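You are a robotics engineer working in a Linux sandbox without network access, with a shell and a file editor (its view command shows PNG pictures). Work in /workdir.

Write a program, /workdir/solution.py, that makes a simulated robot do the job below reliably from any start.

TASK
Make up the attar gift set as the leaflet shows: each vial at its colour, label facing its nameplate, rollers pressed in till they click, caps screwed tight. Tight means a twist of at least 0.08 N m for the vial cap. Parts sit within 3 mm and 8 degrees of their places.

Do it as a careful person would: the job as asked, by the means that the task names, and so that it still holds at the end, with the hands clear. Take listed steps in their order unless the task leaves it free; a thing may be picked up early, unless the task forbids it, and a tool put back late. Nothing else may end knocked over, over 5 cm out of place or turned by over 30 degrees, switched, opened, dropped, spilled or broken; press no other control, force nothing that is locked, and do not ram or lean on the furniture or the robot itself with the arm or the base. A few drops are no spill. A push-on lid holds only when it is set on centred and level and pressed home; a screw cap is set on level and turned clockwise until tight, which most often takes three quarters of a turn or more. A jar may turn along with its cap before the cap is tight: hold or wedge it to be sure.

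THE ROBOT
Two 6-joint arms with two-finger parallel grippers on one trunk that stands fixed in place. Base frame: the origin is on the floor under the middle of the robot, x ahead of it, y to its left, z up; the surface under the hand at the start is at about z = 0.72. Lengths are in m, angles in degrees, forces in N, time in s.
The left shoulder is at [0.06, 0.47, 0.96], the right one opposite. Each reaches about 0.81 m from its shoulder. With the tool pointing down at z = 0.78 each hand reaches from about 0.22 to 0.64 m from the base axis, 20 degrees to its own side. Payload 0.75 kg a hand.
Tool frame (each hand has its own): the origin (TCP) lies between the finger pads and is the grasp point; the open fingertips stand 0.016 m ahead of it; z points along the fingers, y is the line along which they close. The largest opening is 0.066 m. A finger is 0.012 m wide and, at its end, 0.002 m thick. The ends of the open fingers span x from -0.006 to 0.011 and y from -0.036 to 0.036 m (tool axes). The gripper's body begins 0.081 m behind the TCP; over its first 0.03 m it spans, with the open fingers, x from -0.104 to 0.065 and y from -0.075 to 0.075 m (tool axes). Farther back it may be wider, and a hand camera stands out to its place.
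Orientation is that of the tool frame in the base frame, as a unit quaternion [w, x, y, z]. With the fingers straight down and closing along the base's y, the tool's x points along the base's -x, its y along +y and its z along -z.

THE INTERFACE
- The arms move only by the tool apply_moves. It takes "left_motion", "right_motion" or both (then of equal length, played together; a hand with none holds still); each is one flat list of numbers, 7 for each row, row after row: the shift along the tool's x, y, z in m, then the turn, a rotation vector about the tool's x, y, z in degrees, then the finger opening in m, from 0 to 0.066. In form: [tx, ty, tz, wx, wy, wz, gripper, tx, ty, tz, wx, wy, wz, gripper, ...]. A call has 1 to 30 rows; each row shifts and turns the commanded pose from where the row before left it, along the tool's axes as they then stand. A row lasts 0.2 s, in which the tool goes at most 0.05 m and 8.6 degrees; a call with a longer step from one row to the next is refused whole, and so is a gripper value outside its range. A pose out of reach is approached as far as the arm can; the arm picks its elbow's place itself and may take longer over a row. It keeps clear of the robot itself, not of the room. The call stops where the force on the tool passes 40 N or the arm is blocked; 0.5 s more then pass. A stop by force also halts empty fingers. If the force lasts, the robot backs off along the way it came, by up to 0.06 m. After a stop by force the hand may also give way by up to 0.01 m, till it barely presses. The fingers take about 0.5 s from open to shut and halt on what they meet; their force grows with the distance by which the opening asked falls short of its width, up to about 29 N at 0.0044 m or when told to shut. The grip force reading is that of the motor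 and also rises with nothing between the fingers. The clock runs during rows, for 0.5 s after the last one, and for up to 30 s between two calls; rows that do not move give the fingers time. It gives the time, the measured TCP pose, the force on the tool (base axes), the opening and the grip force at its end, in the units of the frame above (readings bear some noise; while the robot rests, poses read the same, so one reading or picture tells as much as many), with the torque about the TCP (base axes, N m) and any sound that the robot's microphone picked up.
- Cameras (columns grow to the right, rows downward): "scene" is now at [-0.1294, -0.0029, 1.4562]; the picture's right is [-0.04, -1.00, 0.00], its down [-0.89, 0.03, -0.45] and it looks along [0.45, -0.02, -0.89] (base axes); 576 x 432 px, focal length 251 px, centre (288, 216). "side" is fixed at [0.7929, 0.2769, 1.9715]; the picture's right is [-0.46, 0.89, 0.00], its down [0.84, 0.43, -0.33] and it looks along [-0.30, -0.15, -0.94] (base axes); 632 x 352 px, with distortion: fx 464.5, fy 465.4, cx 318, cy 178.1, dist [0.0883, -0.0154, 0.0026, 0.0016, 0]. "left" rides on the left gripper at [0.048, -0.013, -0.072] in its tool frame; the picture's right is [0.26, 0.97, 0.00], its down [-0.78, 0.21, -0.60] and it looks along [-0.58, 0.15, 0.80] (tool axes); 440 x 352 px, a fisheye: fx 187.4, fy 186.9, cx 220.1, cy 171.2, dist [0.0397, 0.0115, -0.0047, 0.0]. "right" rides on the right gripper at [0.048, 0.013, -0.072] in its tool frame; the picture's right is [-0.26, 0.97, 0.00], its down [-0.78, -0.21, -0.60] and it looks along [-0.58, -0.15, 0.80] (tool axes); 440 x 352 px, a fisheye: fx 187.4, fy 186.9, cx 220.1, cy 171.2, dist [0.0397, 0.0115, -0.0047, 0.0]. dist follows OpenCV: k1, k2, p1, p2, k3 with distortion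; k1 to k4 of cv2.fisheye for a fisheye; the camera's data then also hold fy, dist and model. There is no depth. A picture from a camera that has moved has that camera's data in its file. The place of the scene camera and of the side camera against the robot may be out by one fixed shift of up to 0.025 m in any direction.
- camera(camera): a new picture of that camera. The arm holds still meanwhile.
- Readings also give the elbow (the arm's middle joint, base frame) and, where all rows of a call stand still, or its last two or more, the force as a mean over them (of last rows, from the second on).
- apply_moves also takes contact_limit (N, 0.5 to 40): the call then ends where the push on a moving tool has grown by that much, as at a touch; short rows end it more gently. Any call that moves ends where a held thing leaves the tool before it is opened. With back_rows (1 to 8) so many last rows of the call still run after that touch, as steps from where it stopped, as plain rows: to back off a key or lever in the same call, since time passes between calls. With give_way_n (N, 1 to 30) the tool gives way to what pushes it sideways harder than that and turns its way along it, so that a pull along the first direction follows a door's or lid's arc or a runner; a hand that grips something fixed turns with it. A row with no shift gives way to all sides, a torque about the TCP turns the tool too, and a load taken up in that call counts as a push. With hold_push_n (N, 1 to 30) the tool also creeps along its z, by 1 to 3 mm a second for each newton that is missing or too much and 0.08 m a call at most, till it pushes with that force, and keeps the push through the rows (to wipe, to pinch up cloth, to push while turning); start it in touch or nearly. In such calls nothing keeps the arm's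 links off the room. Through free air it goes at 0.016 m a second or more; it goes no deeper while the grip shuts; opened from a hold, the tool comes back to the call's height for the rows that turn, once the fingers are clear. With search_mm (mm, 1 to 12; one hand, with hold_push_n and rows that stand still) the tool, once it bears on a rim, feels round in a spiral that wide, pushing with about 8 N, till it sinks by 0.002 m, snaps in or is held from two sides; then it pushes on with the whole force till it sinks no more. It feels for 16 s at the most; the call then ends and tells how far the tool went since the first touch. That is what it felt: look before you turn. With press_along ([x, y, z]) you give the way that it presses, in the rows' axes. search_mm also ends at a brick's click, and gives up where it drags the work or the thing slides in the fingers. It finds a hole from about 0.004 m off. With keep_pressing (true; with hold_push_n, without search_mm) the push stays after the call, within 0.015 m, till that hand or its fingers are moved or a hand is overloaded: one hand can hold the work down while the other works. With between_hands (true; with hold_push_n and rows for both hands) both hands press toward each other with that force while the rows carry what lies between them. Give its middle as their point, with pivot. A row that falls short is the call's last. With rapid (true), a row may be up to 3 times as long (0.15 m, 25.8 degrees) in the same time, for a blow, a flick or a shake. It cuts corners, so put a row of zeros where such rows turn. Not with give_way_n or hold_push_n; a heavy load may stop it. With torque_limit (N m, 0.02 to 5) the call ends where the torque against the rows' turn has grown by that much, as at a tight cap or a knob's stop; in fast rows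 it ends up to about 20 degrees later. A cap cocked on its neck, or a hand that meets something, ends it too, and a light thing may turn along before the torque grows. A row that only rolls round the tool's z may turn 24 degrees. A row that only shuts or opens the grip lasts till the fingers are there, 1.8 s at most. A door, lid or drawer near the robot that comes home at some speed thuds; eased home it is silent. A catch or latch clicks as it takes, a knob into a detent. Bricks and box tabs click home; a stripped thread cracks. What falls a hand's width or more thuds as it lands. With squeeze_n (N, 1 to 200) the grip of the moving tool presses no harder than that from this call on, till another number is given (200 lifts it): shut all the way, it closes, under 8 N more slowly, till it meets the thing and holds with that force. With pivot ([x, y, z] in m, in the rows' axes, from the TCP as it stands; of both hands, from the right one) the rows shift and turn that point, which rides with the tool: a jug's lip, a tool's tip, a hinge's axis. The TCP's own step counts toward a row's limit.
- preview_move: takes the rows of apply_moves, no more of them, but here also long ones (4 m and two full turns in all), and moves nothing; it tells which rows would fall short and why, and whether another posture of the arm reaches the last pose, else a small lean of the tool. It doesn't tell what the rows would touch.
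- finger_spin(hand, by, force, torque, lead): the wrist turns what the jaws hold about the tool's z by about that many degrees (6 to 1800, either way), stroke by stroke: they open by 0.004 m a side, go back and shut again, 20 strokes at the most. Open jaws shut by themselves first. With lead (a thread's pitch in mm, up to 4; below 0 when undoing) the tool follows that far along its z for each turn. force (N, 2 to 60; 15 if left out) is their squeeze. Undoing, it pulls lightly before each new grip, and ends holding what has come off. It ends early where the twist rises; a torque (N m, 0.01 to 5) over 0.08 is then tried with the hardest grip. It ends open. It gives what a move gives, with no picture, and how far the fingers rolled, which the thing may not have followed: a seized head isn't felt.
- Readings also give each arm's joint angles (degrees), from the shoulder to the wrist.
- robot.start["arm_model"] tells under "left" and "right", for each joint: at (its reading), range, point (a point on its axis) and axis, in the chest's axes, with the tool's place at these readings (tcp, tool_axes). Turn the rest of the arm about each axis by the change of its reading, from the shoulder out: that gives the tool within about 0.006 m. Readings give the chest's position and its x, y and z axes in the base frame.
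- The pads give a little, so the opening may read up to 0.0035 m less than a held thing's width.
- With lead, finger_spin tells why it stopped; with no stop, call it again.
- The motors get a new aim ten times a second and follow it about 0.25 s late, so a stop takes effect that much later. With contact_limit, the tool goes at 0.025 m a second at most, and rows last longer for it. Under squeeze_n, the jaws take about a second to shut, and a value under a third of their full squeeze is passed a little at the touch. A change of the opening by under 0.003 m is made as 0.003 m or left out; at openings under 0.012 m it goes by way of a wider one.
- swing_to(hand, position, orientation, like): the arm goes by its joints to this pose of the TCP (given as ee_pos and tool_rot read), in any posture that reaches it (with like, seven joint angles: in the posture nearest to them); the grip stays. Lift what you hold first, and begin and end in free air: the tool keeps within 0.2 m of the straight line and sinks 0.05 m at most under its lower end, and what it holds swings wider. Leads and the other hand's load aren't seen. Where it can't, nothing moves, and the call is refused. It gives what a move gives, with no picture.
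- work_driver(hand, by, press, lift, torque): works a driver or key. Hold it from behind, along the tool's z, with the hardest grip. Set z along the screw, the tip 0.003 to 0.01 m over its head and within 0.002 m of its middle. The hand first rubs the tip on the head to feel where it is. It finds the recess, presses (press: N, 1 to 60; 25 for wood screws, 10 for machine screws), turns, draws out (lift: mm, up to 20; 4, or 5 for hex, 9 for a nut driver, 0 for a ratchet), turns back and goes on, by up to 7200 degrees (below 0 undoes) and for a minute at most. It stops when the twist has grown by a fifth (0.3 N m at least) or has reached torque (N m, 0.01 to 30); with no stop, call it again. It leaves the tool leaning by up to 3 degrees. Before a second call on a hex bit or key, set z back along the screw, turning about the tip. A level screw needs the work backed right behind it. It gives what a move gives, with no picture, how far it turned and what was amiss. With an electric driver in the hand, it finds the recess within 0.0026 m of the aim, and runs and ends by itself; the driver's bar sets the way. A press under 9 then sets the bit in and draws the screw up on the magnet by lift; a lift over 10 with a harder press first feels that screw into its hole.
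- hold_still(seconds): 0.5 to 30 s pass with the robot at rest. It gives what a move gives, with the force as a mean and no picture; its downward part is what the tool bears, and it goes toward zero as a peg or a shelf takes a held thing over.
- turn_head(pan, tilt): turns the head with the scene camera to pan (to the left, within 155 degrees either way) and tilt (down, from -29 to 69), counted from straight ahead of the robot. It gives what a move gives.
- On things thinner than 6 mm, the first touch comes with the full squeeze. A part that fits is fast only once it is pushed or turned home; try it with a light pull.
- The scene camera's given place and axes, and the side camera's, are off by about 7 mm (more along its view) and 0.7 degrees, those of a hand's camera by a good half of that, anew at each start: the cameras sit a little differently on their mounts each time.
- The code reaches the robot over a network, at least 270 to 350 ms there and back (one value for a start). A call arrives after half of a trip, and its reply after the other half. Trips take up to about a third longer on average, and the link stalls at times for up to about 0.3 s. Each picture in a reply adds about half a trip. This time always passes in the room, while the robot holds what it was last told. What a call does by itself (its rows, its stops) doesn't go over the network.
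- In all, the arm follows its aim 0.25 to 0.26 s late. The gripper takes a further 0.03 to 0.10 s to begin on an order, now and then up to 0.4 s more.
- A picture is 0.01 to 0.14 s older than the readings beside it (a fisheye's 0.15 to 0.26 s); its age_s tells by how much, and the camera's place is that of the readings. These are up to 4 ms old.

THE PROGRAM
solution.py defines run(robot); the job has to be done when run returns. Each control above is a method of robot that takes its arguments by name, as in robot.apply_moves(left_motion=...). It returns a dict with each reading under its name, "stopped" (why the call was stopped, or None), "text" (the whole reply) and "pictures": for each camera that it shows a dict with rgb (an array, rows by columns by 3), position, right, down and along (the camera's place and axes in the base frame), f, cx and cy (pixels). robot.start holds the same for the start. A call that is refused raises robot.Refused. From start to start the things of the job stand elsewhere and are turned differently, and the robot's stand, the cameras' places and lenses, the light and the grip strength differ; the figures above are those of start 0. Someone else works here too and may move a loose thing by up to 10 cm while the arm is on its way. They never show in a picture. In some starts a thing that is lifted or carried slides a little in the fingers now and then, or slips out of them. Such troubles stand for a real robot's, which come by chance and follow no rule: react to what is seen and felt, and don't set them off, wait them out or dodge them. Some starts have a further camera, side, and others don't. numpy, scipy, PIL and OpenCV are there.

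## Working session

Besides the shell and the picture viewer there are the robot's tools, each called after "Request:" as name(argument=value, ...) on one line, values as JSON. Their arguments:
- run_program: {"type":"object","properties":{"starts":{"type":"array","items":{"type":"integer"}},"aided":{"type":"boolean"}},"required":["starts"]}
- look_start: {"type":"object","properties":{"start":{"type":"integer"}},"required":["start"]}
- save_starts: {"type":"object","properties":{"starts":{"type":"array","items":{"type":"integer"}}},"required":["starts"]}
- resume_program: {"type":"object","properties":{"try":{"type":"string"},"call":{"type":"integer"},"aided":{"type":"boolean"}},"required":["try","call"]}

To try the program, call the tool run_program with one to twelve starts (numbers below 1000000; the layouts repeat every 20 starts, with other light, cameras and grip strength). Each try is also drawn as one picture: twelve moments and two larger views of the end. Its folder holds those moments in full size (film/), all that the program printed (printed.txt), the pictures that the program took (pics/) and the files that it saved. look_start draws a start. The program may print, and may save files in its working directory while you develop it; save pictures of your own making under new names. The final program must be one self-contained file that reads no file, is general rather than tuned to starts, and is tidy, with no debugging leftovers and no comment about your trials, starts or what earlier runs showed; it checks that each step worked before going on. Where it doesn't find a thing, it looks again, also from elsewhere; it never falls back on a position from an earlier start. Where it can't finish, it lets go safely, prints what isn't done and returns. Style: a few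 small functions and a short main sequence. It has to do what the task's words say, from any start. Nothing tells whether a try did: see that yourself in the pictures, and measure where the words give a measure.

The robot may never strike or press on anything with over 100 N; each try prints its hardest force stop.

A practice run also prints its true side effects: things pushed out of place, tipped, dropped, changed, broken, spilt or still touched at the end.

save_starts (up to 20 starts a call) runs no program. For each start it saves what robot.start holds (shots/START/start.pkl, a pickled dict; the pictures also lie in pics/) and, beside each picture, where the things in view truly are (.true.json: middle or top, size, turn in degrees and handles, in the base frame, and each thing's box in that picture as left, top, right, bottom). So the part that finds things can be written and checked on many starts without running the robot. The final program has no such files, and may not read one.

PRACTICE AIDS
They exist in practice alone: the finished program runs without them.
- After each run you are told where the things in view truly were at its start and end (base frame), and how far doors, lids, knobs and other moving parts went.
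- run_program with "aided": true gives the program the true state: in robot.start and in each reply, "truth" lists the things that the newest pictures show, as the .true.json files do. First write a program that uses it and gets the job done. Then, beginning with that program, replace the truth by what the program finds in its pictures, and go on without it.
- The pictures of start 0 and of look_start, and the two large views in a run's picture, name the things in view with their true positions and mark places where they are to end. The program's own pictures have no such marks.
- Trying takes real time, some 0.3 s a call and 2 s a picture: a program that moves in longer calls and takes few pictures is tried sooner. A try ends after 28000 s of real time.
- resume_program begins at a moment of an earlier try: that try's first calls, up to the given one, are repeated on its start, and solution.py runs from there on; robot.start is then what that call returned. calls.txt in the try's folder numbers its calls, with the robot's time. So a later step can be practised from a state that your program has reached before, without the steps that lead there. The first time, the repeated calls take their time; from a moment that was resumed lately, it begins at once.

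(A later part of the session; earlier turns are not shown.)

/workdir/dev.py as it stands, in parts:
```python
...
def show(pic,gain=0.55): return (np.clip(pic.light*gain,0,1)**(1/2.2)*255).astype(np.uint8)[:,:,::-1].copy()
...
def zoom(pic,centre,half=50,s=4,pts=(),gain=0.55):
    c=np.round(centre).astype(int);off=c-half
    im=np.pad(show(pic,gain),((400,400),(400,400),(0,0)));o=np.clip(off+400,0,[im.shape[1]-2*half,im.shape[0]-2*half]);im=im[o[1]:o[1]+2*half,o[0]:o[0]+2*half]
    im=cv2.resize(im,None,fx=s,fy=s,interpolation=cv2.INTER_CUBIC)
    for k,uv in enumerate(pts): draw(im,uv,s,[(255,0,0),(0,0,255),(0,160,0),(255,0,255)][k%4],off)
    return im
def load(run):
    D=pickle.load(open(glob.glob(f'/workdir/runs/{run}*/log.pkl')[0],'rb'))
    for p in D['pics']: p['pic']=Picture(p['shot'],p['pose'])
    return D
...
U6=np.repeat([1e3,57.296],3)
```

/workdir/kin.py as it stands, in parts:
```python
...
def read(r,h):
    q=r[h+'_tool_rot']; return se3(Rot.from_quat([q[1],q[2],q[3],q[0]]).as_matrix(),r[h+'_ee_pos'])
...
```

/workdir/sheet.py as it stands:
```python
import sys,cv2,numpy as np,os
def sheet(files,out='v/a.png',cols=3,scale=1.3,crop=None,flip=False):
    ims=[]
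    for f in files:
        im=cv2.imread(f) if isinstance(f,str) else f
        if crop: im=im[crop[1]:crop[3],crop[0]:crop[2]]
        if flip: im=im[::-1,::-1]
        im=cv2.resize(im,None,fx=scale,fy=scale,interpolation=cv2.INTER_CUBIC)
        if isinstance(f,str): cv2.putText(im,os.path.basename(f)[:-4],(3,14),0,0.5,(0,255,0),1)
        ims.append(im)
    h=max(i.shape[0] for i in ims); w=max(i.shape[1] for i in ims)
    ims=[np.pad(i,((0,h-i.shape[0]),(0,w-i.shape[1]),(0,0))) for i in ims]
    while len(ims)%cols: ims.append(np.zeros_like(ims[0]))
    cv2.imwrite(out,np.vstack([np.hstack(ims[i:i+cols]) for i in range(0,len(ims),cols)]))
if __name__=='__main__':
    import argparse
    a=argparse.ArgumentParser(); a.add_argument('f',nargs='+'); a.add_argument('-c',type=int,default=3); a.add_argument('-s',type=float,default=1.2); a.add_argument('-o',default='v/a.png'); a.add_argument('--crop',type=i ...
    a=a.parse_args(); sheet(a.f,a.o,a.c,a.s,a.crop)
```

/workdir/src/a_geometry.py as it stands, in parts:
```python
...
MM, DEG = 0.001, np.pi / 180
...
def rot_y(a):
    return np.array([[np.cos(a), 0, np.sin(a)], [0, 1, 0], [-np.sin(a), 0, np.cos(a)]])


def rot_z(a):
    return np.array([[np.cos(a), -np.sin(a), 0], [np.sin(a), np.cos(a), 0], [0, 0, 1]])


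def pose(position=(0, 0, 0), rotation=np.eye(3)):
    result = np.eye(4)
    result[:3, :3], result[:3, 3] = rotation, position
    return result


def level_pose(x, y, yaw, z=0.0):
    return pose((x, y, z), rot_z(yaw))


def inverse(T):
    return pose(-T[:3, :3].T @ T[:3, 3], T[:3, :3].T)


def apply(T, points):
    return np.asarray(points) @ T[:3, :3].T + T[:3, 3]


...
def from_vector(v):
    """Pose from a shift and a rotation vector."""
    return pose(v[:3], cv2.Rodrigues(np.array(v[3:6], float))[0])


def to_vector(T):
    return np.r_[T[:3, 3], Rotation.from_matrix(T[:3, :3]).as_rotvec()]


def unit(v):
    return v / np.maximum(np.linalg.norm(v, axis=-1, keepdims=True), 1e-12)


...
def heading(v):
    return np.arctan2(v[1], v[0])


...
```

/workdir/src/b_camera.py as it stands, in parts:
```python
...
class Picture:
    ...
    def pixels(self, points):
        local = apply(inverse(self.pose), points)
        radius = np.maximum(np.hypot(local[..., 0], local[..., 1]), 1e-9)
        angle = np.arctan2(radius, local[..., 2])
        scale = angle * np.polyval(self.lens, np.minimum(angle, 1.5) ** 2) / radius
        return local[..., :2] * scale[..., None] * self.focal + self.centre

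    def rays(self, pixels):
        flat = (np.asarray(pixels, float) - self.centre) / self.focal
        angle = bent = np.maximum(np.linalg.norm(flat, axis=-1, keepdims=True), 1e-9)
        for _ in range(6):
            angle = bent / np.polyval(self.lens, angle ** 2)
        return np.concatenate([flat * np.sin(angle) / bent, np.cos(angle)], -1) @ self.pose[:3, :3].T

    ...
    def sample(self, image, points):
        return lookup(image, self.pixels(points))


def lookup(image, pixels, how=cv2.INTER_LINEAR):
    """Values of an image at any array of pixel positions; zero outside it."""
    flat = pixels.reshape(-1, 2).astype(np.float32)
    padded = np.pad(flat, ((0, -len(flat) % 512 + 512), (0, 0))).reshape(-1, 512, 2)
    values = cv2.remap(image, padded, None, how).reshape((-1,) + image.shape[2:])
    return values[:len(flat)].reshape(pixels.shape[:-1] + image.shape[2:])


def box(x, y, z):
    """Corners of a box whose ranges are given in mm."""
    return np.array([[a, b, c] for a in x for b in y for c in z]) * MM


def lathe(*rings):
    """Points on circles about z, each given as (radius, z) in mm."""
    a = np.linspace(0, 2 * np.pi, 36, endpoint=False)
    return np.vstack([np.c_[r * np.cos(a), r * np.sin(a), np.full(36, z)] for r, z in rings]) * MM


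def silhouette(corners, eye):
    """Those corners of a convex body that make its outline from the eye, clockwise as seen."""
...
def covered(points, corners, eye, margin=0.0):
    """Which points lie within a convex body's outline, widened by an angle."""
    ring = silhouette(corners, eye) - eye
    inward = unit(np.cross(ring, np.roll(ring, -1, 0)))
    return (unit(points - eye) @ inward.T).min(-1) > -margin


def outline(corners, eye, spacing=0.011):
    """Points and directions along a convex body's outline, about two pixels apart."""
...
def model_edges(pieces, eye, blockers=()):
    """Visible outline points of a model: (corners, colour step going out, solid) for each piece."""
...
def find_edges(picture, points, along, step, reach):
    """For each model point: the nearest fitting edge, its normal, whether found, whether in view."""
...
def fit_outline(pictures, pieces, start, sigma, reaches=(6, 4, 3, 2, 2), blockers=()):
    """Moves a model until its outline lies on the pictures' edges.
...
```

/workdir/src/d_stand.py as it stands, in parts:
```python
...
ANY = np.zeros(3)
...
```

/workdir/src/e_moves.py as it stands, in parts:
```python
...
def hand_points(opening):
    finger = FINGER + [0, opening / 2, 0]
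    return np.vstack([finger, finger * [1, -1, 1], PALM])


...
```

View /workdir/v/a.png

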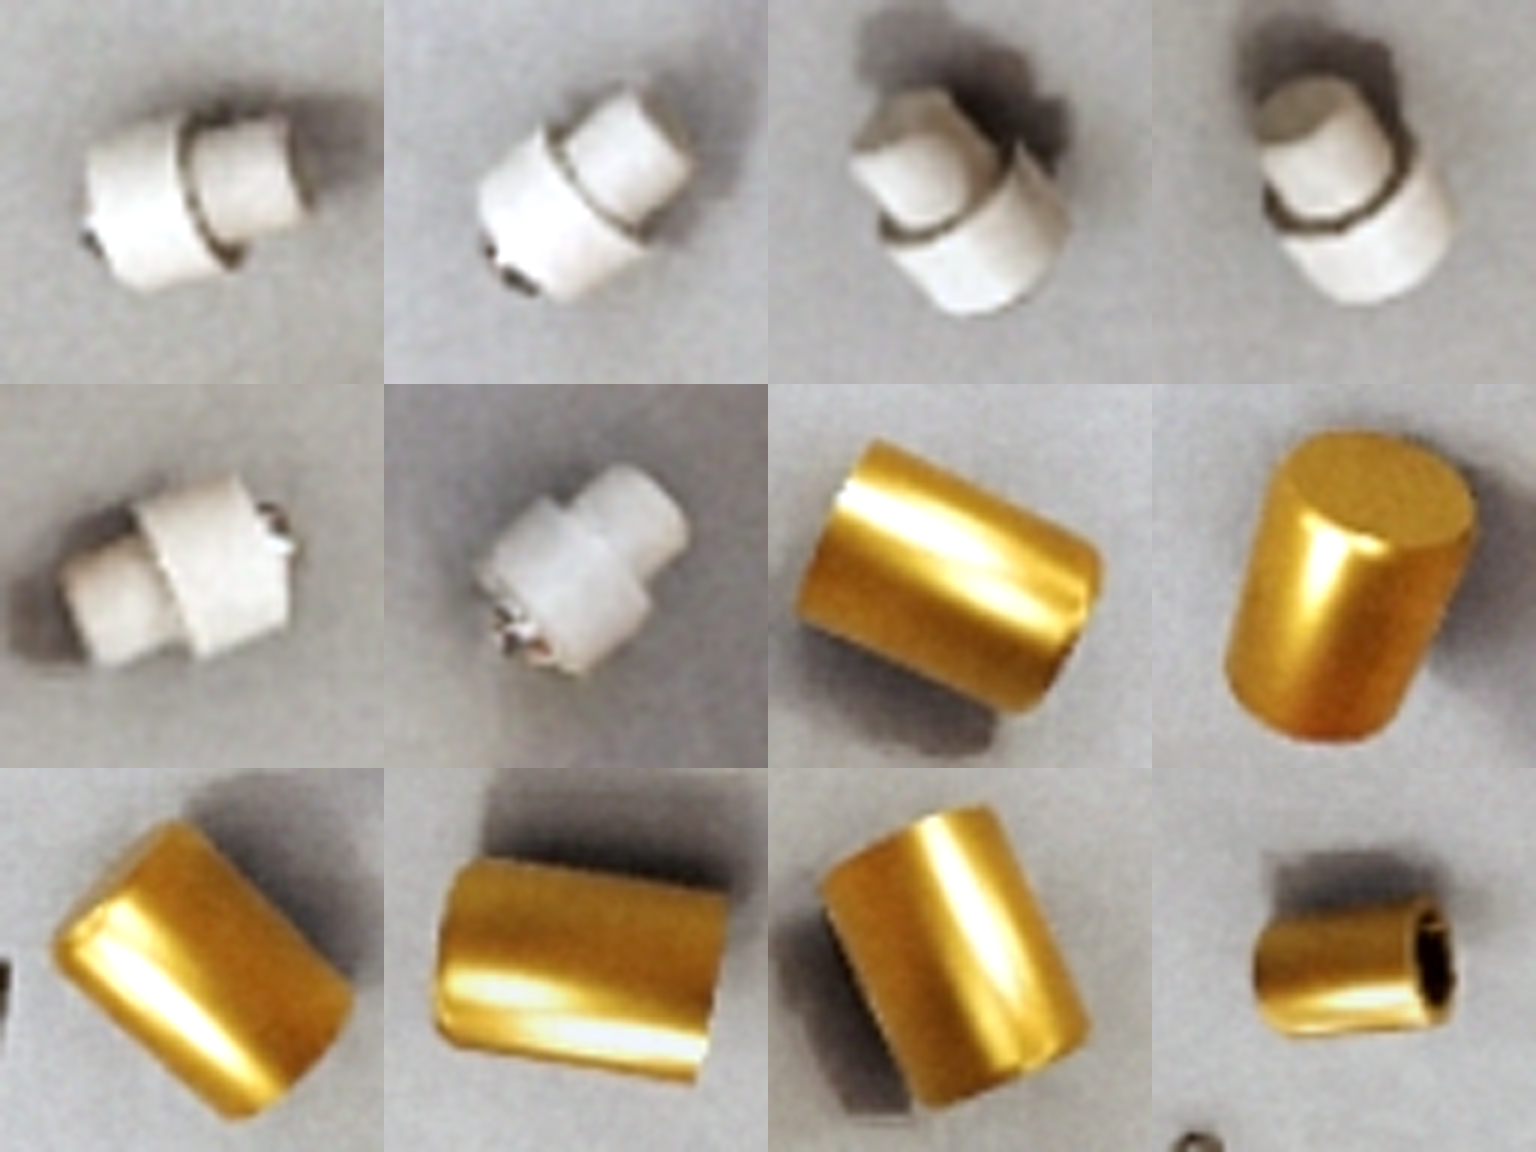

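View /workdir/v/b.png

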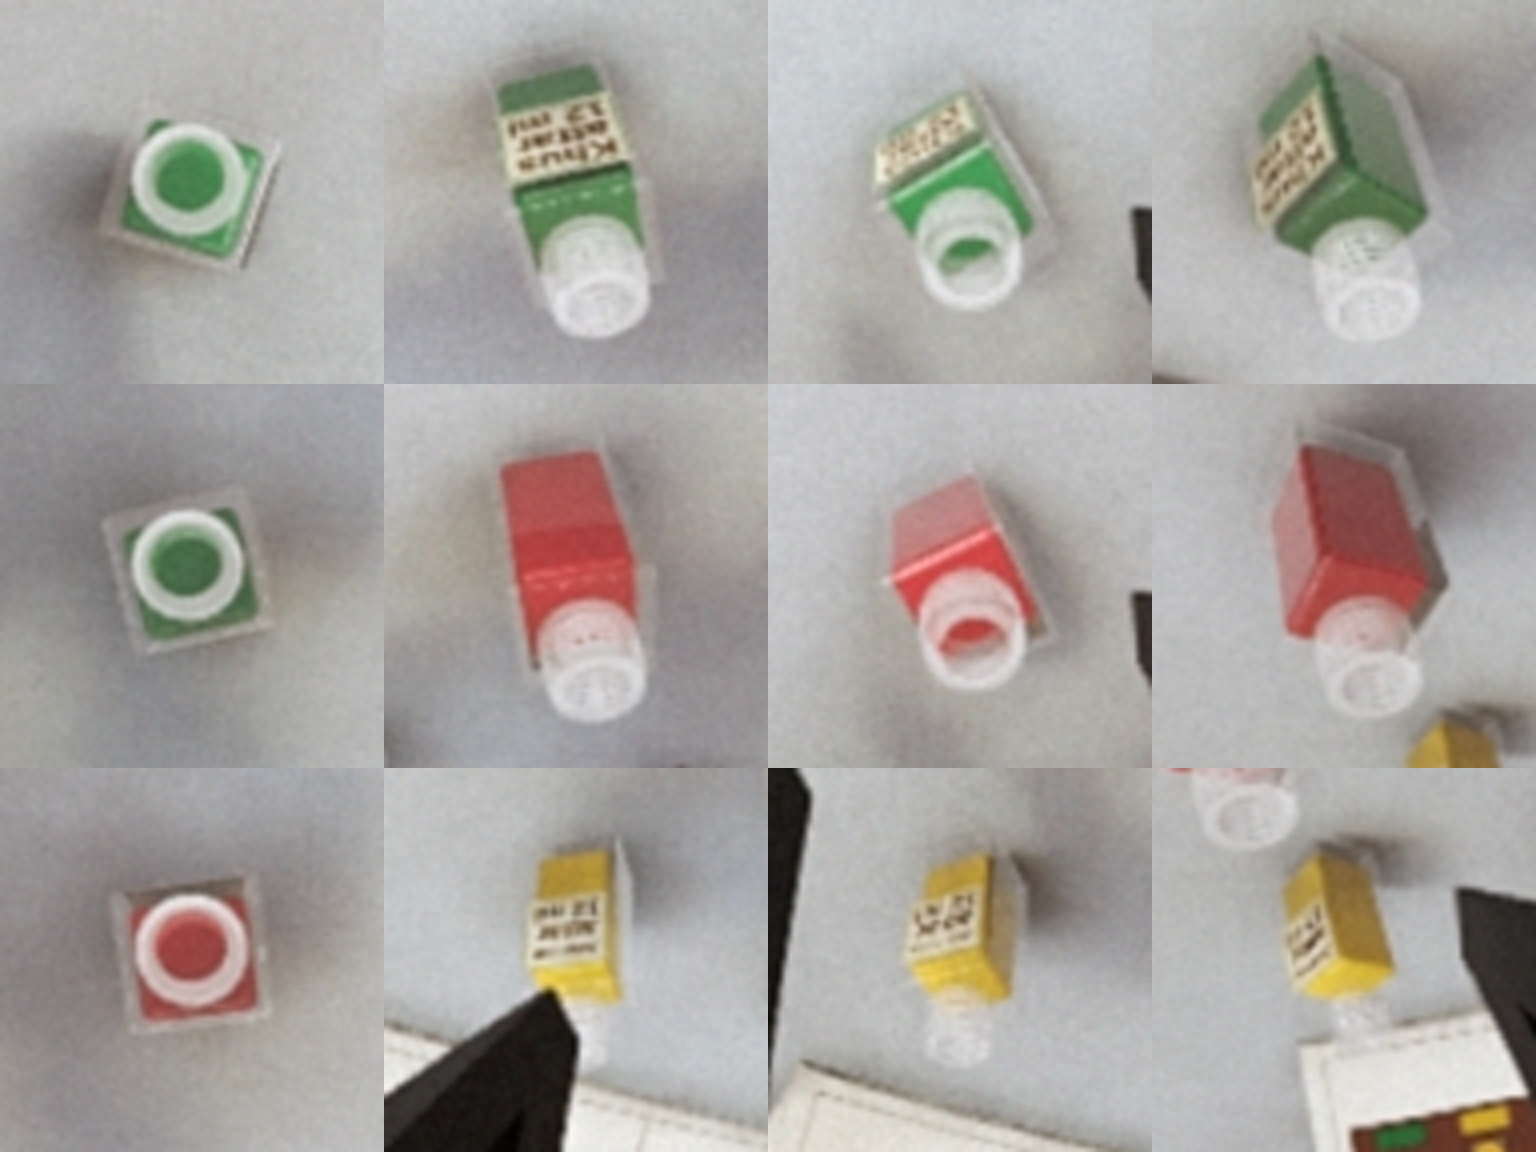

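```bash
cd /workdir && cat >> dev.py <<'EOF'
def plane(pic,T,u=(-20,20),v=(-5,65),s=8,gain=.5,grid=5):
    """picture laid on the x-z plane of T (mm), with a grid"""
    U,V=np.meshgrid(np.arange(u[0],u[1],1/s),np.arange(v[1],v[0],-1/s))
    im=lookup(show(pic,gain),pic.pixels(apply(T,np.dstack([U,0*U,V])*MM)),cv2.INTER_CUBIC).copy()
    for a in range(int(np.ceil(u[0]/grid))*grid,u[1],grid):
        for b in range(int(np.ceil(v[0]/grid))*grid,v[1],grid):
            cv2.circle(im,(int((a-u[0])*s),int((v[1]-b)*s)),1 if (a%10 or b%10) else 2,(255,0,0) if a and b else (0,0,255),-1)
    return im
def facing(T,eye):
    e=apply(inverse(T),eye);return T@pose((0,0,0),rot_z(heading(e)+np.pi/2))
EOF
cat > t4.py <<'EOF'
exec(open('dev.py').read())
D=load('006');P=D['pics']
stand=level_pose(.48837,.010,-86.35*DEG,.744);fix=stand@inverse(level_pose(.489,.013,-86*DEG,.744))
T=fix@level_pose(.309,-.157,-20*DEG,.72)
G=np.array([.15,.5,.2])
best=None
pics=[P[i]['pic'] for i in (30,31,32,33,34)]
for h in (9,9.5,10):
  for z0,z1 in ((2,42),(3,40),(3,42),(4,42),(4,40),(3,44)):
    M=[(box((-h,h),(-h,h),(z0,z1)),np.array([1,.3,.8]),True)]
    f=fit_outline(pics,M,T,(3,3,1,.1,.1,3),(4,3,2,2));print(h,z0,z1,round(f.score,2),to_vector(inverse(T)@f.pose)*U6)
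    if best is None or f.score>best.score: best=f
T=best.pose
ims=[plane(P[i]['pic'],T@pose((0,-.012,0))) for i in (31,33)]+[plane(P[i]['pic'],facing(T,P[i]['pic'].eye),v=(-5,65)) for i in (31,33)]
for i in (30,34):
    for z in (.060,.046): ims.append(plane(P[i]['pic'],T@pose((0,0,z),Rotation.from_euler('x',-90,degrees=True).as_matrix()),v=(-20,20)))
sheet(ims,'v/a.png',4,1.2)
EOF
python t4.py
```

```text
9 2 42 0.51 [ 0.4  -0.42  1.83  0.03  0.    0.74]
9 3 40 0.53 [ 0.43 -0.3   4.02  0.05 -0.01  0.87]
9 3 42 0.51 [ 0.44 -0.3   1.93  0.04 -0.01  1.05]
9 4 42 0.53 [ 0.46 -0.25  2.07  0.05 -0.01  0.86]
9 4 40 0.62 [ 0.43 -0.37  4.01  0.05 -0.01  1.13]
9 3 44 0.52 [ 0.35 -0.51 -0.16  0.02  0.01  1.29]
9.5 2 42 0.53 [ 0.5  -0.17  0.59  0.   -0.02 -0.23]
9.5 3 40 0.46 [ 0.5   0.02  2.85  0.07 -0.04 -0.2 ]
9.5 3 42 0.46 [ 0.49 -0.13  0.72  0.02 -0.02 -0.28]
9.5 4 42 0.46 [ 0.48 -0.05  0.83  0.05 -0.02 -0.31]
9.5 4 40 0.47 [ 0.47  0.04  2.94  0.09 -0.03 -0.19]
9.5 3 44 0.53 [ 0.51 -0.13 -1.11  0.04 -0.04 -0.36]
10 2 42 0.47 [ 0.3   0.29 -0.08  0.07 -0.04 -0.44]
10 3 40 0.4 [ 0.25  0.39  1.67  0.07 -0.   -0.47]
10 3 42 0.48 [ 0.36  0.19 -0.33  0.03 -0.06 -0.62]
10 4 42 0.44 [ 0.33  0.17 -0.29  0.02 -0.05 -0.37]
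10 4 40 0.39 [ 0.25  0.45  1.7   0.08 -0.01 -0.64]
10 3 44 0.44 [ 0.29  0.37 -1.91  0.12 -0.04 -0.26]
```

View /workdir/v/a.png

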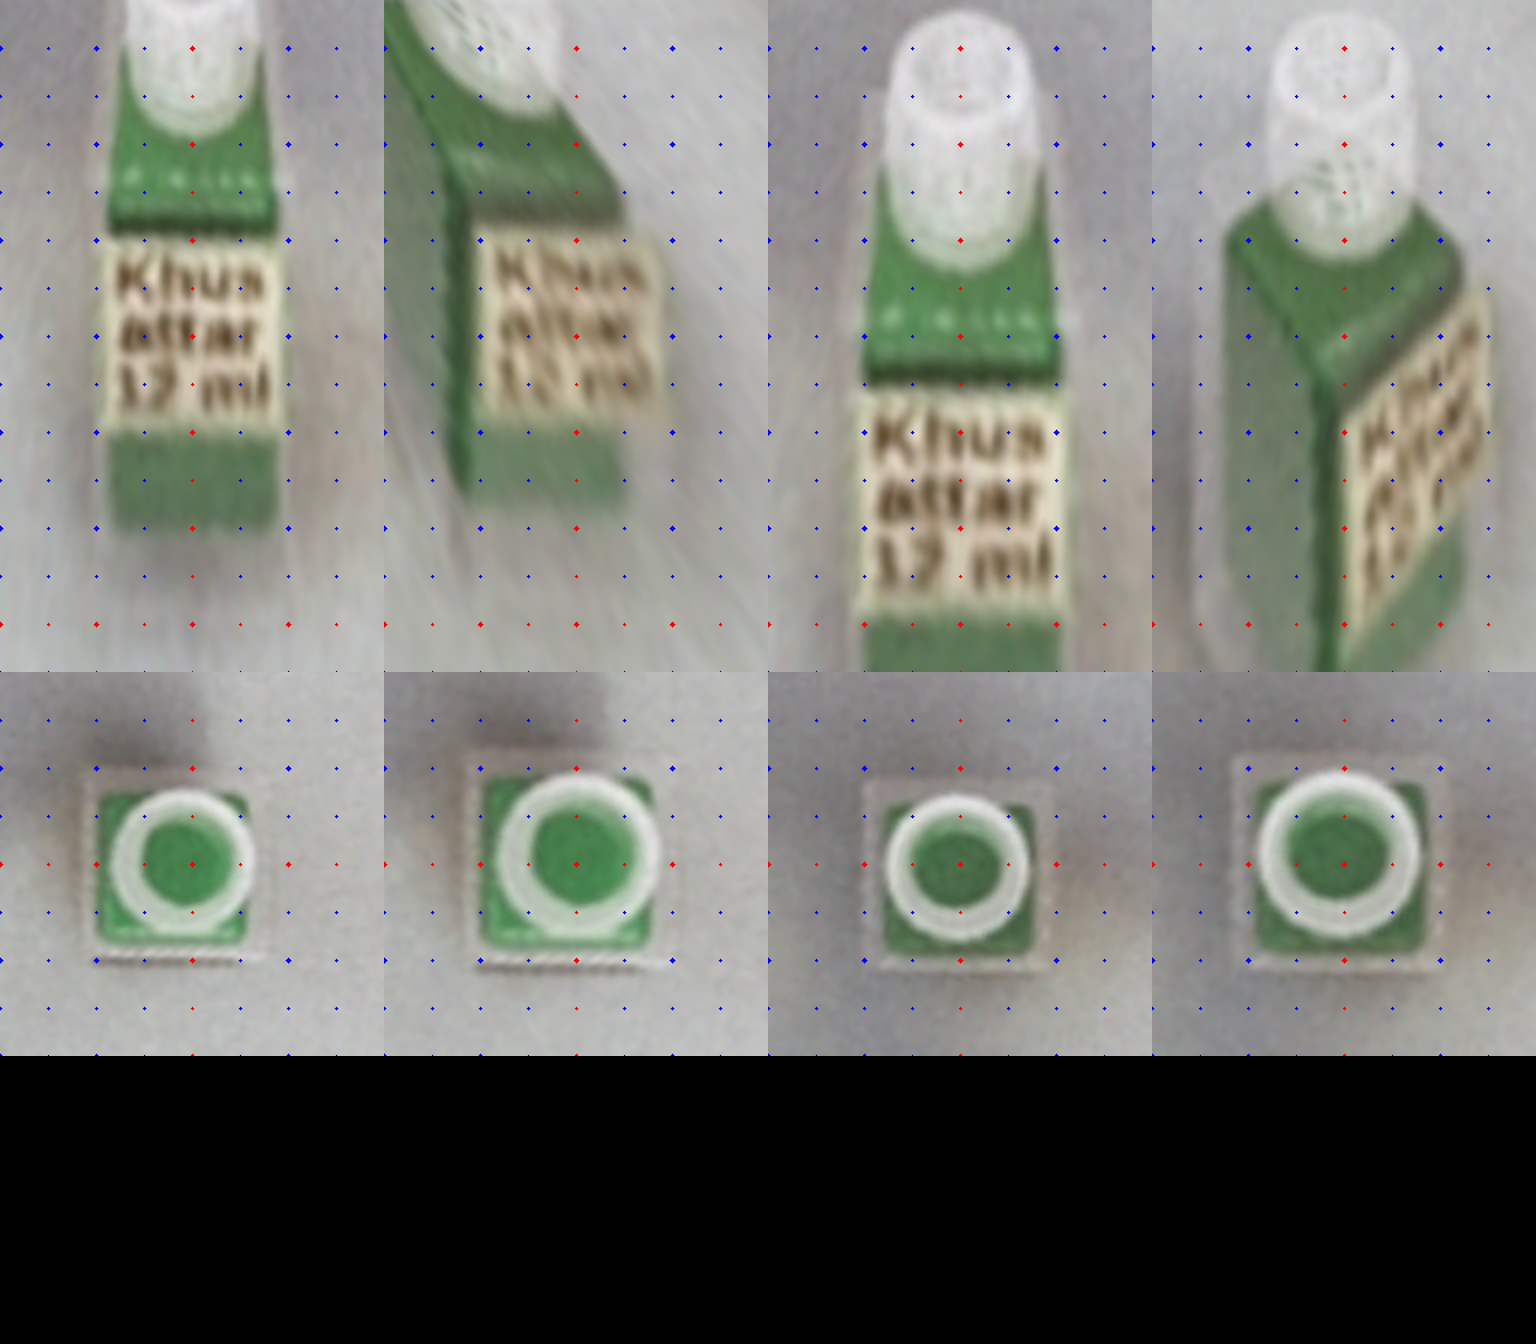

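```bash
cd /workdir && cat >> dev.py <<'EOF'
def poly_dist(pic,corners,pts):
    """signed pixel distance of pts from a convex piece's outline"""
    ring=silhouette(corners,pic.eye)-pic.eye
    inward=unit(np.cross(ring,np.roll(ring,-1,0)))
    return -(unit(pic.rays(pts))@inward.T).min(1)*pic.focal[0]
def fit_shape(sets,make,p0,psig,sigma=(3,3,.05,.1,.1,5),reaches=(3,2,2,2),view_sigma=0.4):
    """sets: list of (pictures,T). returns params, poses"""
    p=np.array(p0,float);Ts=[T for _,T in sets];nv=sum(len(s[0]) for s in sets);sh=np.zeros((nv,2))
    for reach in reaches:
        obs=[];M=make(p);v=0
        for k,(pics,_) in enumerate(sets):
            for pic in pics:
                eye=apply(inverse(Ts[k]),pic.eye)
                for m,piece in enumerate(M):
                    pts,al=outline(piece[0],eye);keep=np.ones(len(pts),bool)
                    for o in M:
                        if o is not piece and o[2] and piece[2]: keep&=~covered(pts,o[0],eye,.004)
                    if len(piece)>3: keep&=piece[3](pts,eye)
                    if keep.sum()<2: continue
                    e,n,f,_=find_edges(pic,apply(Ts[k],pts[keep]),al[keep]@Ts[k][:3,:3].T,np.tile(piece[1],(keep.sum(),1)),reach)
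                    if f.any(): obs.append((k,v,pic,m,e[f]))
                v+=1
        sg=np.array(sigma)*np.repeat([MM,DEG],3)
        def res(x):
            M=make(x[:len(p)]);TT=[Ts[k]@from_vector(x[len(p)+6*k:][:6]*sg) for k in range(len(sets))];S=x[len(p)+6*len(sets):].reshape(-1,2)
            return np.concatenate([poly_dist(pic,apply(TT[k],M[m][0]),e+S[v]) for k,v,pic,m,e in obs]+[(x[:len(p)]-p0)/psig*.3,x[len(p):len(p)+6*len(sets)]*.3,S.ravel()/view_sigma*.3*3])
        r=least_squares(res,np.r_[p,np.zeros(6*len(sets)),sh.ravel()],loss='soft_l1',f_scale=.3,max_nfev=12,diff_step=None,x_scale=1.0)
        p=r.x[:len(p)];Ts=[Ts[k]@from_vector(r.x[len(p)+6*k:][:6]*sg) for k in range(len(sets))];sh=r.x[len(p)+6*len(sets):].reshape(-1,2)
        print(p,'med',np.median(abs(r.fun)).round(3),len(r.fun))
    return p,Ts
def overlay(pic,M,T,half=40,s=5,gain=.5):
    pts,al,st=model_edges([m[:3] for m in M],apply(inverse(T),pic.eye))
    uv=pic.pixels(apply(T,pts));return zoom(pic,(uv.min(0)+uv.max(0))/2,half,s,[uv],gain)
def lying(c,yaw,length): 
    return pose(c,rot_z(yaw)@rot_y(np.pi/2))@pose((0,0,-length/2))
EOF
cat > t4.py <<'EOF'
exec(open('dev.py').read())
D=load('006');P=D['pics']
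stand=level_pose(.48837,.010,-86.35*DEG,.744);fix=stand@inverse(level_pose(.489,.013,-86*DEG,.744))
def rounded(h,z0,z1,r):
    return np.vstack([box((-h+a,h-a),(-h+b,h-b),(z0+c,z1-c)) for a,b,c in ((0,r,r),(r,0,r),(r,r,0))])
sets=[([P[i]['pic'] for i in range(30,35)],fix@level_pose(.309,-.157,-20*DEG,.72)),([P[i]['pic'] for i in range(35,39)],fix@level_pose(.417,-.181,142*DEG,.72))]
ims=[]
for k,col in enumerate(([1,.3,.8],[.2,1,1])):
    def make(p): return [(rounded(*p[:4]),np.array(col),True),(lathe((p[4],p[5]),(p[4],p[6])),-np.ones(3),True),(box((-p[7],p[7]),(-12.1,),(p[8],p[9])),ANY,True,lambda pts,eye:np.full(len(pts),eye[1]<-.04))]
    p,Ts=fit_shape(sets[k:k+1],make,[9.3,7,44,.7,8,48,60,10,24,44],2)
    print(to_vector(inverse(sets[k][1])@Ts[0])*U6)
    ims+=[overlay(pic,make(p),Ts[0]) for pic in sets[k][0]]
sheet(ims,'v/a.png',4,1)
ims=[]
def make(p): return [(lathe((p[0],0),(p[0],p[1])),ANY,True),(lathe((p[2],p[1]),(p[3],p[4])),ANY,True)]
for sg in (0,np.pi):
    T=fix@lying((.395,.138,.727),102*DEG+sg,.021);pics=[P[i]['pic'] for i in (20,21,22,23,24,25,27)]
    print(fit_outline(pics,make([5,8,7,6.5,18]),T,(2,2,2,8,8,.1)).score)
T=fix@lying((.395,.138,.727),102*DEG+np.pi,.021)
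p,Ts=fit_shape([(pics,T)],make,[5,8,7,6.5,18],2,(2,2,2,8,8,.1));print(to_vector(inverse(T)@Ts[0])*U6,Ts[0])
ims+=[overlay(pic,make(p),Ts[0],22,9) for pic in pics[:6]]
def make(p): return [(lathe((p[0],0),(p[1],p[2]-p[3]),(p[1]-p[3]*.3,p[2]-p[3]*.3),(p[1]-p[3],p[2])),np.array([-.3,0,1.]),True)]
for sg in (0,np.pi):
    T=fix@lying((.367,.057,.7315),4*DEG+sg,.030);pics=[P[i]['pic'] for i in (25,26,27,28,29,22)]
    print(fit_outline(pics,make([11.5,11.5,30,2]),T,(2,2,2,8,8,.1)).score)
T=fix@lying((.367,.057,.7315),4*DEG+np.pi,.030)
p,Ts=fit_shape([(pics,T)],make,[11.5,11.5,30,2],2,(2,2,2,8,8,.1));print(to_vector(inverse(T)@Ts[0])*U6,Ts[0])
ims+=[overlay(pic,make(p),Ts[0],33,6) for pic in pics]
sheet(ims,'v/b.png',4,1)
EOF
python t4.py
```

```text
[ 9.55  7.59 44.12  1.42  7.43 48.   61.35  9.18 25.85 44.32] med 0.152 349
[ 9.59  7.75 44.28  1.51  7.39 48.   61.48  9.05 26.81 44.72] med 0.149 332
[ 9.59  7.69 44.26  1.51  7.39 48.   61.48  9.11 27.   44.81] med 0.157 329
[ 9.58  7.66 44.28  1.51  7.39 48.   61.48  9.11 27.03 44.78] med 0.157 328
[ 0.5   0.03  0.01  0.12 -0.21  0.17]
[ 9.4   6.47 43.32  1.03  7.38 48.   60.73 10.   24.   44.  ] med 0.136 250
[ 9.46  6.36 43.42  1.18  7.32 48.   60.79 10.   24.   44.  ] med 0.136 253
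[ 9.44  6.36 43.4   1.12  7.3  48.   60.82 10.   24.   44.  ] med 0.133 252
[ 9.44  6.34 43.41  1.12  7.3  48.   60.82 10.   24.   44.  ] med 0.135 251
[-0.47 -0.65 -0.   -0.09  0.36 -0.12]
0.4698275862068966
0.5879828326180258
[ 4.62  7.92  7.19  6.36 16.73] med 0.239 245
[ 4.61  7.89  7.21  6.25 16.71] med 0.226 236
[ 4.62  7.94  7.24  6.13 16.76] med 0.211 235
[ 4.63  8.04  7.24  6.12 16.75] med 0.208 233
[ 0.58  0.26  0.87  1.79 -7.86  0.03] [[ 0.03  0.99  0.17  0.39]
 [-0.13  0.17 -0.98  0.15]
 [-0.99  0.    0.14  0.73]
 [ 0.    0.    0.    1.  ]]
0.6159600997506235
0.6807980049875312
[11.24 11.17 30.44  1.94] med 0.158 414
[11.21 11.18 30.47  2.13] med 0.152 413
[11.22 11.18 30.48  2.14] med 0.15 413
[11.22 11.18 30.48  2.17] med 0.148 413
[-0.91 -0.34 -0.51 -0.64  0.39  0.06] [[ 0.01  0.07 -1.    0.38]
 [-0.   -1.   -0.07  0.06]
 [-1.    0.   -0.01  0.73]
 [ 0.    0.    0.    1.  ]]
```

View /workdir/v/a.png

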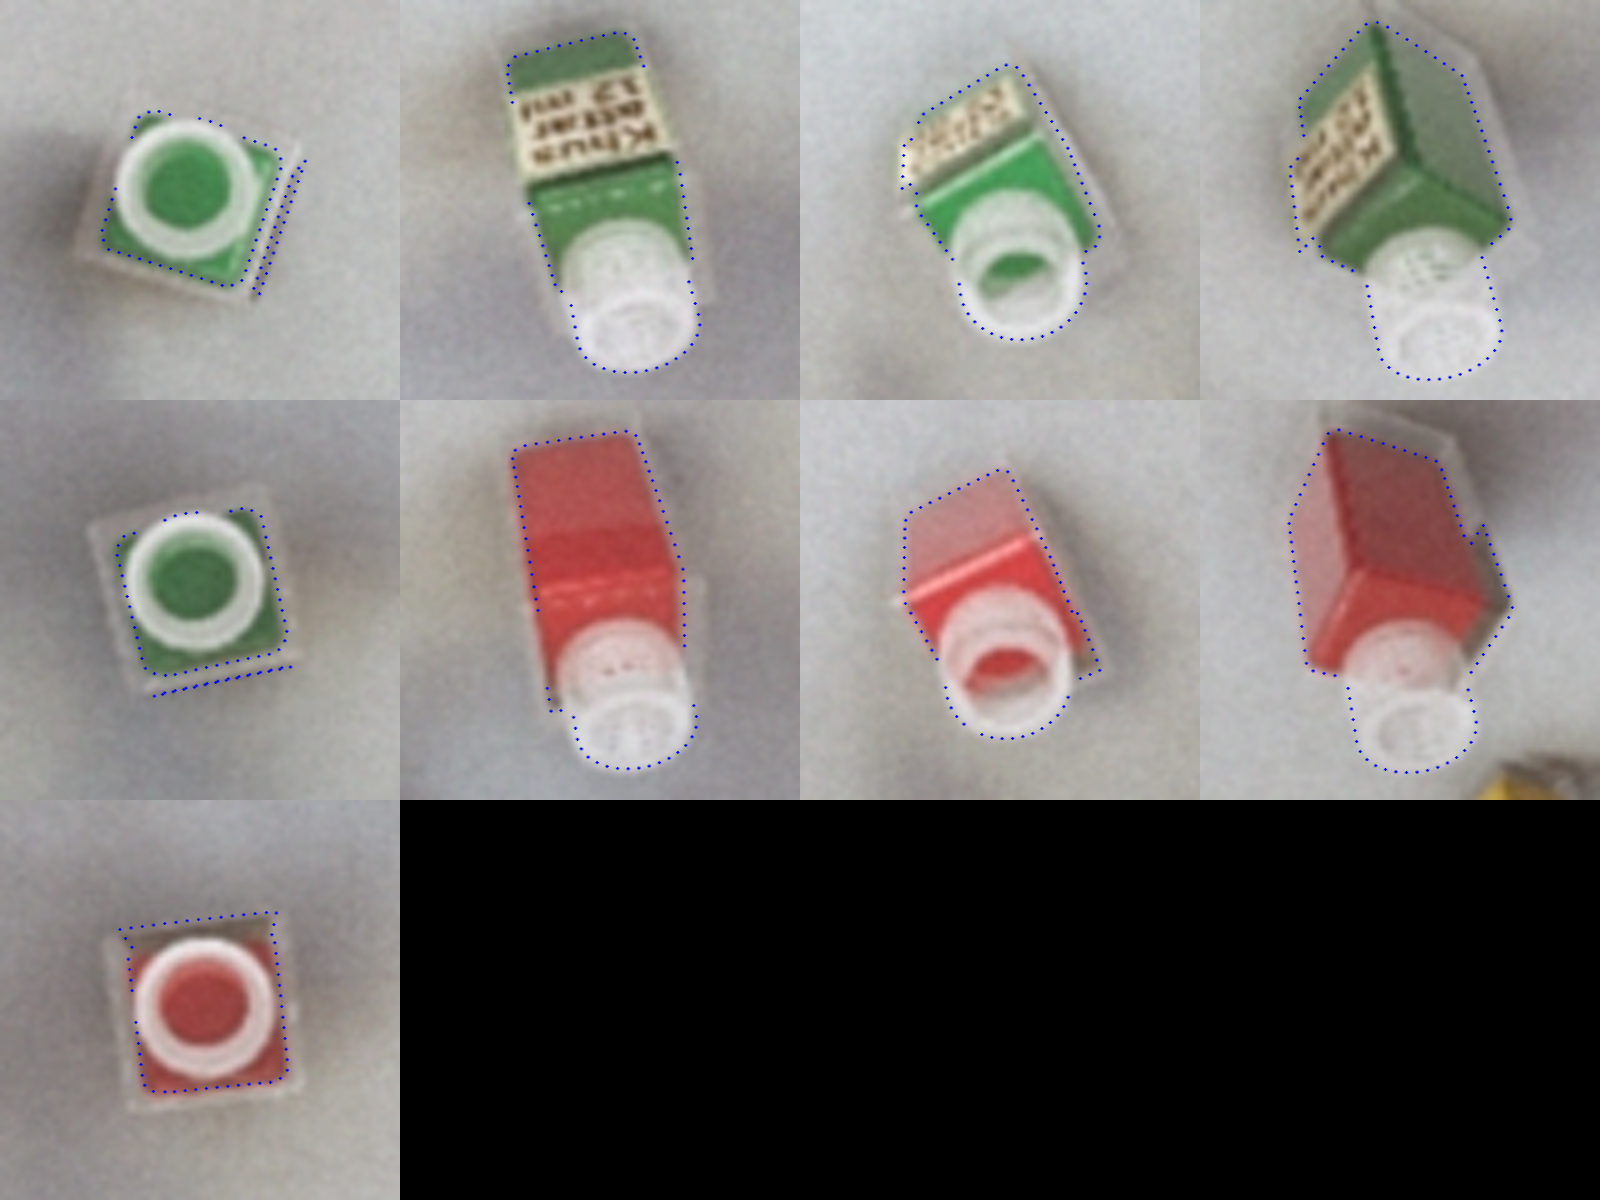

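View /workdir/v/b.png

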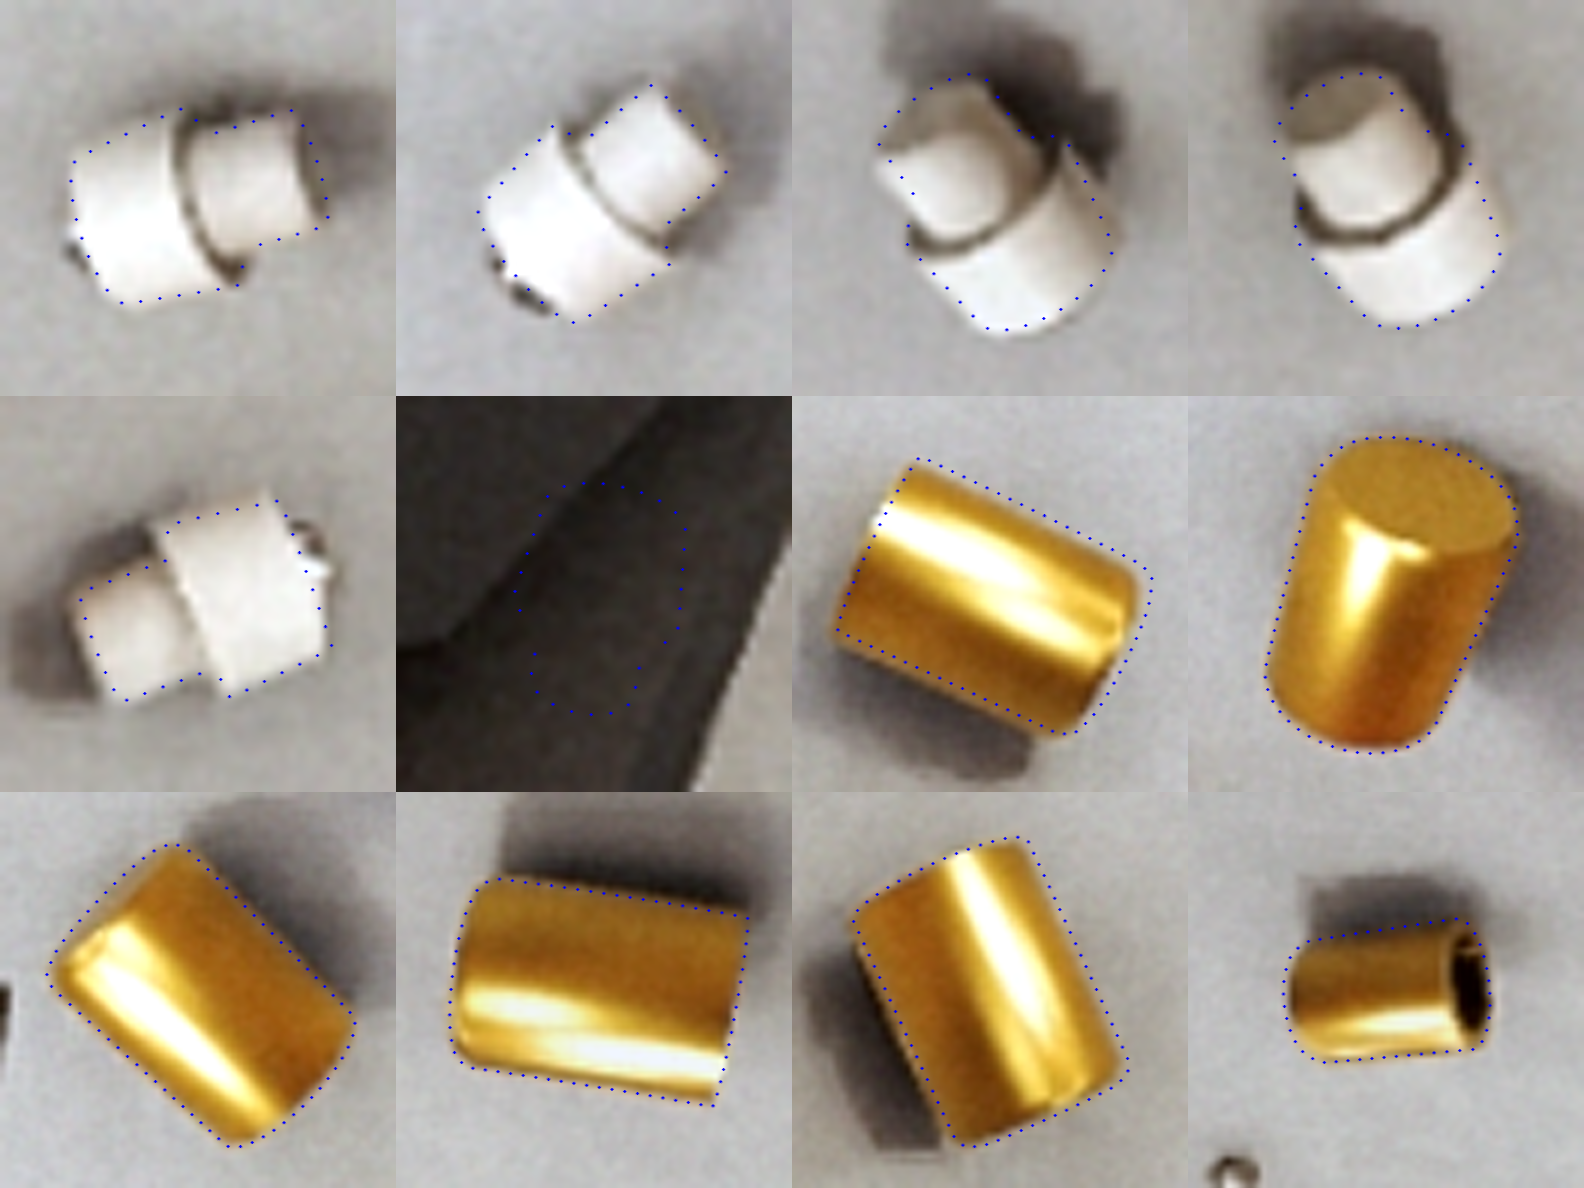

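```bash
cd /workdir && cat > t4.py <<'EOF'
exec(open('dev.py').read())
D=load('006');P=D['pics']
x,y,z=np.arange(-40,60,.5),np.arange(-6,45,.5),np.arange(-90,25,.5)
G=np.stack(np.meshgrid(x,y,z,indexing='ij'),-1)
votes=np.zeros(G.shape[:3])
for i in list(range(39,44))+list(range(45,50)):
    p=P[i];T,g=p['tools']['left'];print(g,end=' ')
    lum=p['pic'].light.max(2);b=(lum>0.13).astype(np.float32)
    for sg in(1,-1):
        Q=(G+[0,g*500,0])*[1,sg,1]*MM
        votes+=p['pic'].sample(b,apply(T,Q))>.5
occ=votes<=1
for zz in (16,14,12,8,4,0,-5,-10,-15,-20,-30,-40,-50,-60,-70,-78):
    k=np.argmin(abs(z-zz));o=occ[:,:,k]
    if o.any(): print(zz,'x',x[o.any(1)][[0,-1]],'y',y[o.any(0)][[0,-1]])
a=cv2.resize(255-occ.any(1).astype(np.uint8)*255,None,fx=3,fy=3,interpolation=0);b=cv2.resize(255-occ.any(0).astype(np.uint8)*255,None,fx=3,fy=3,interpolation=0)
ims=[cv2.cvtColor(np.vstack([a,b]),8)]
for i in (41,39):
    p=P[i];T,g=p['tools']['left']
    uv=p['pic'].pixels(apply(T,hand_points(g)))
    ims.append(zoom(p['pic'],p['pic'].pixels(apply(T,[0,0,-.07])),110,4,[uv],1.5))
sheet(ims,'v/a.png',3,.7)
EOF
python t4.py
```

```text
0.066 0.066 0.066 0.066 0.066 0.0203 0.0203 0.0203 0.0203 0.0203 12 x [-1.5  7. ] y [0.5 1.5]
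8 x [-3.5  8.5] y [0.5 3.5]
4 x [-5.5 10. ] y [1. 6.]
0 x [-6.5 11.5] y [0.5 7.5]
-5 x [-8.5 12. ] y [ 1.5 10. ]
-10 x [-11.   13.5] y [ 1.5 12. ]
-15 x [-13.   14.5] y [ 2.  14.5]
-20 x [-15.5  16. ] y [ 3.  16.5]
-30 x [-19.   18.5] y [ 4.  21.5]
-40 x [-23.5  21.5] y [ 5.  24.5]
-50 x [-26.  29.] y [ 5.5 25.5]
-60 x [-22.  32.] y [ 6. 27.]
-70 x [-21.  40.] y [ 5.5 27. ]
-78 x [-28.5  59.5] y [-6. 43.]
```

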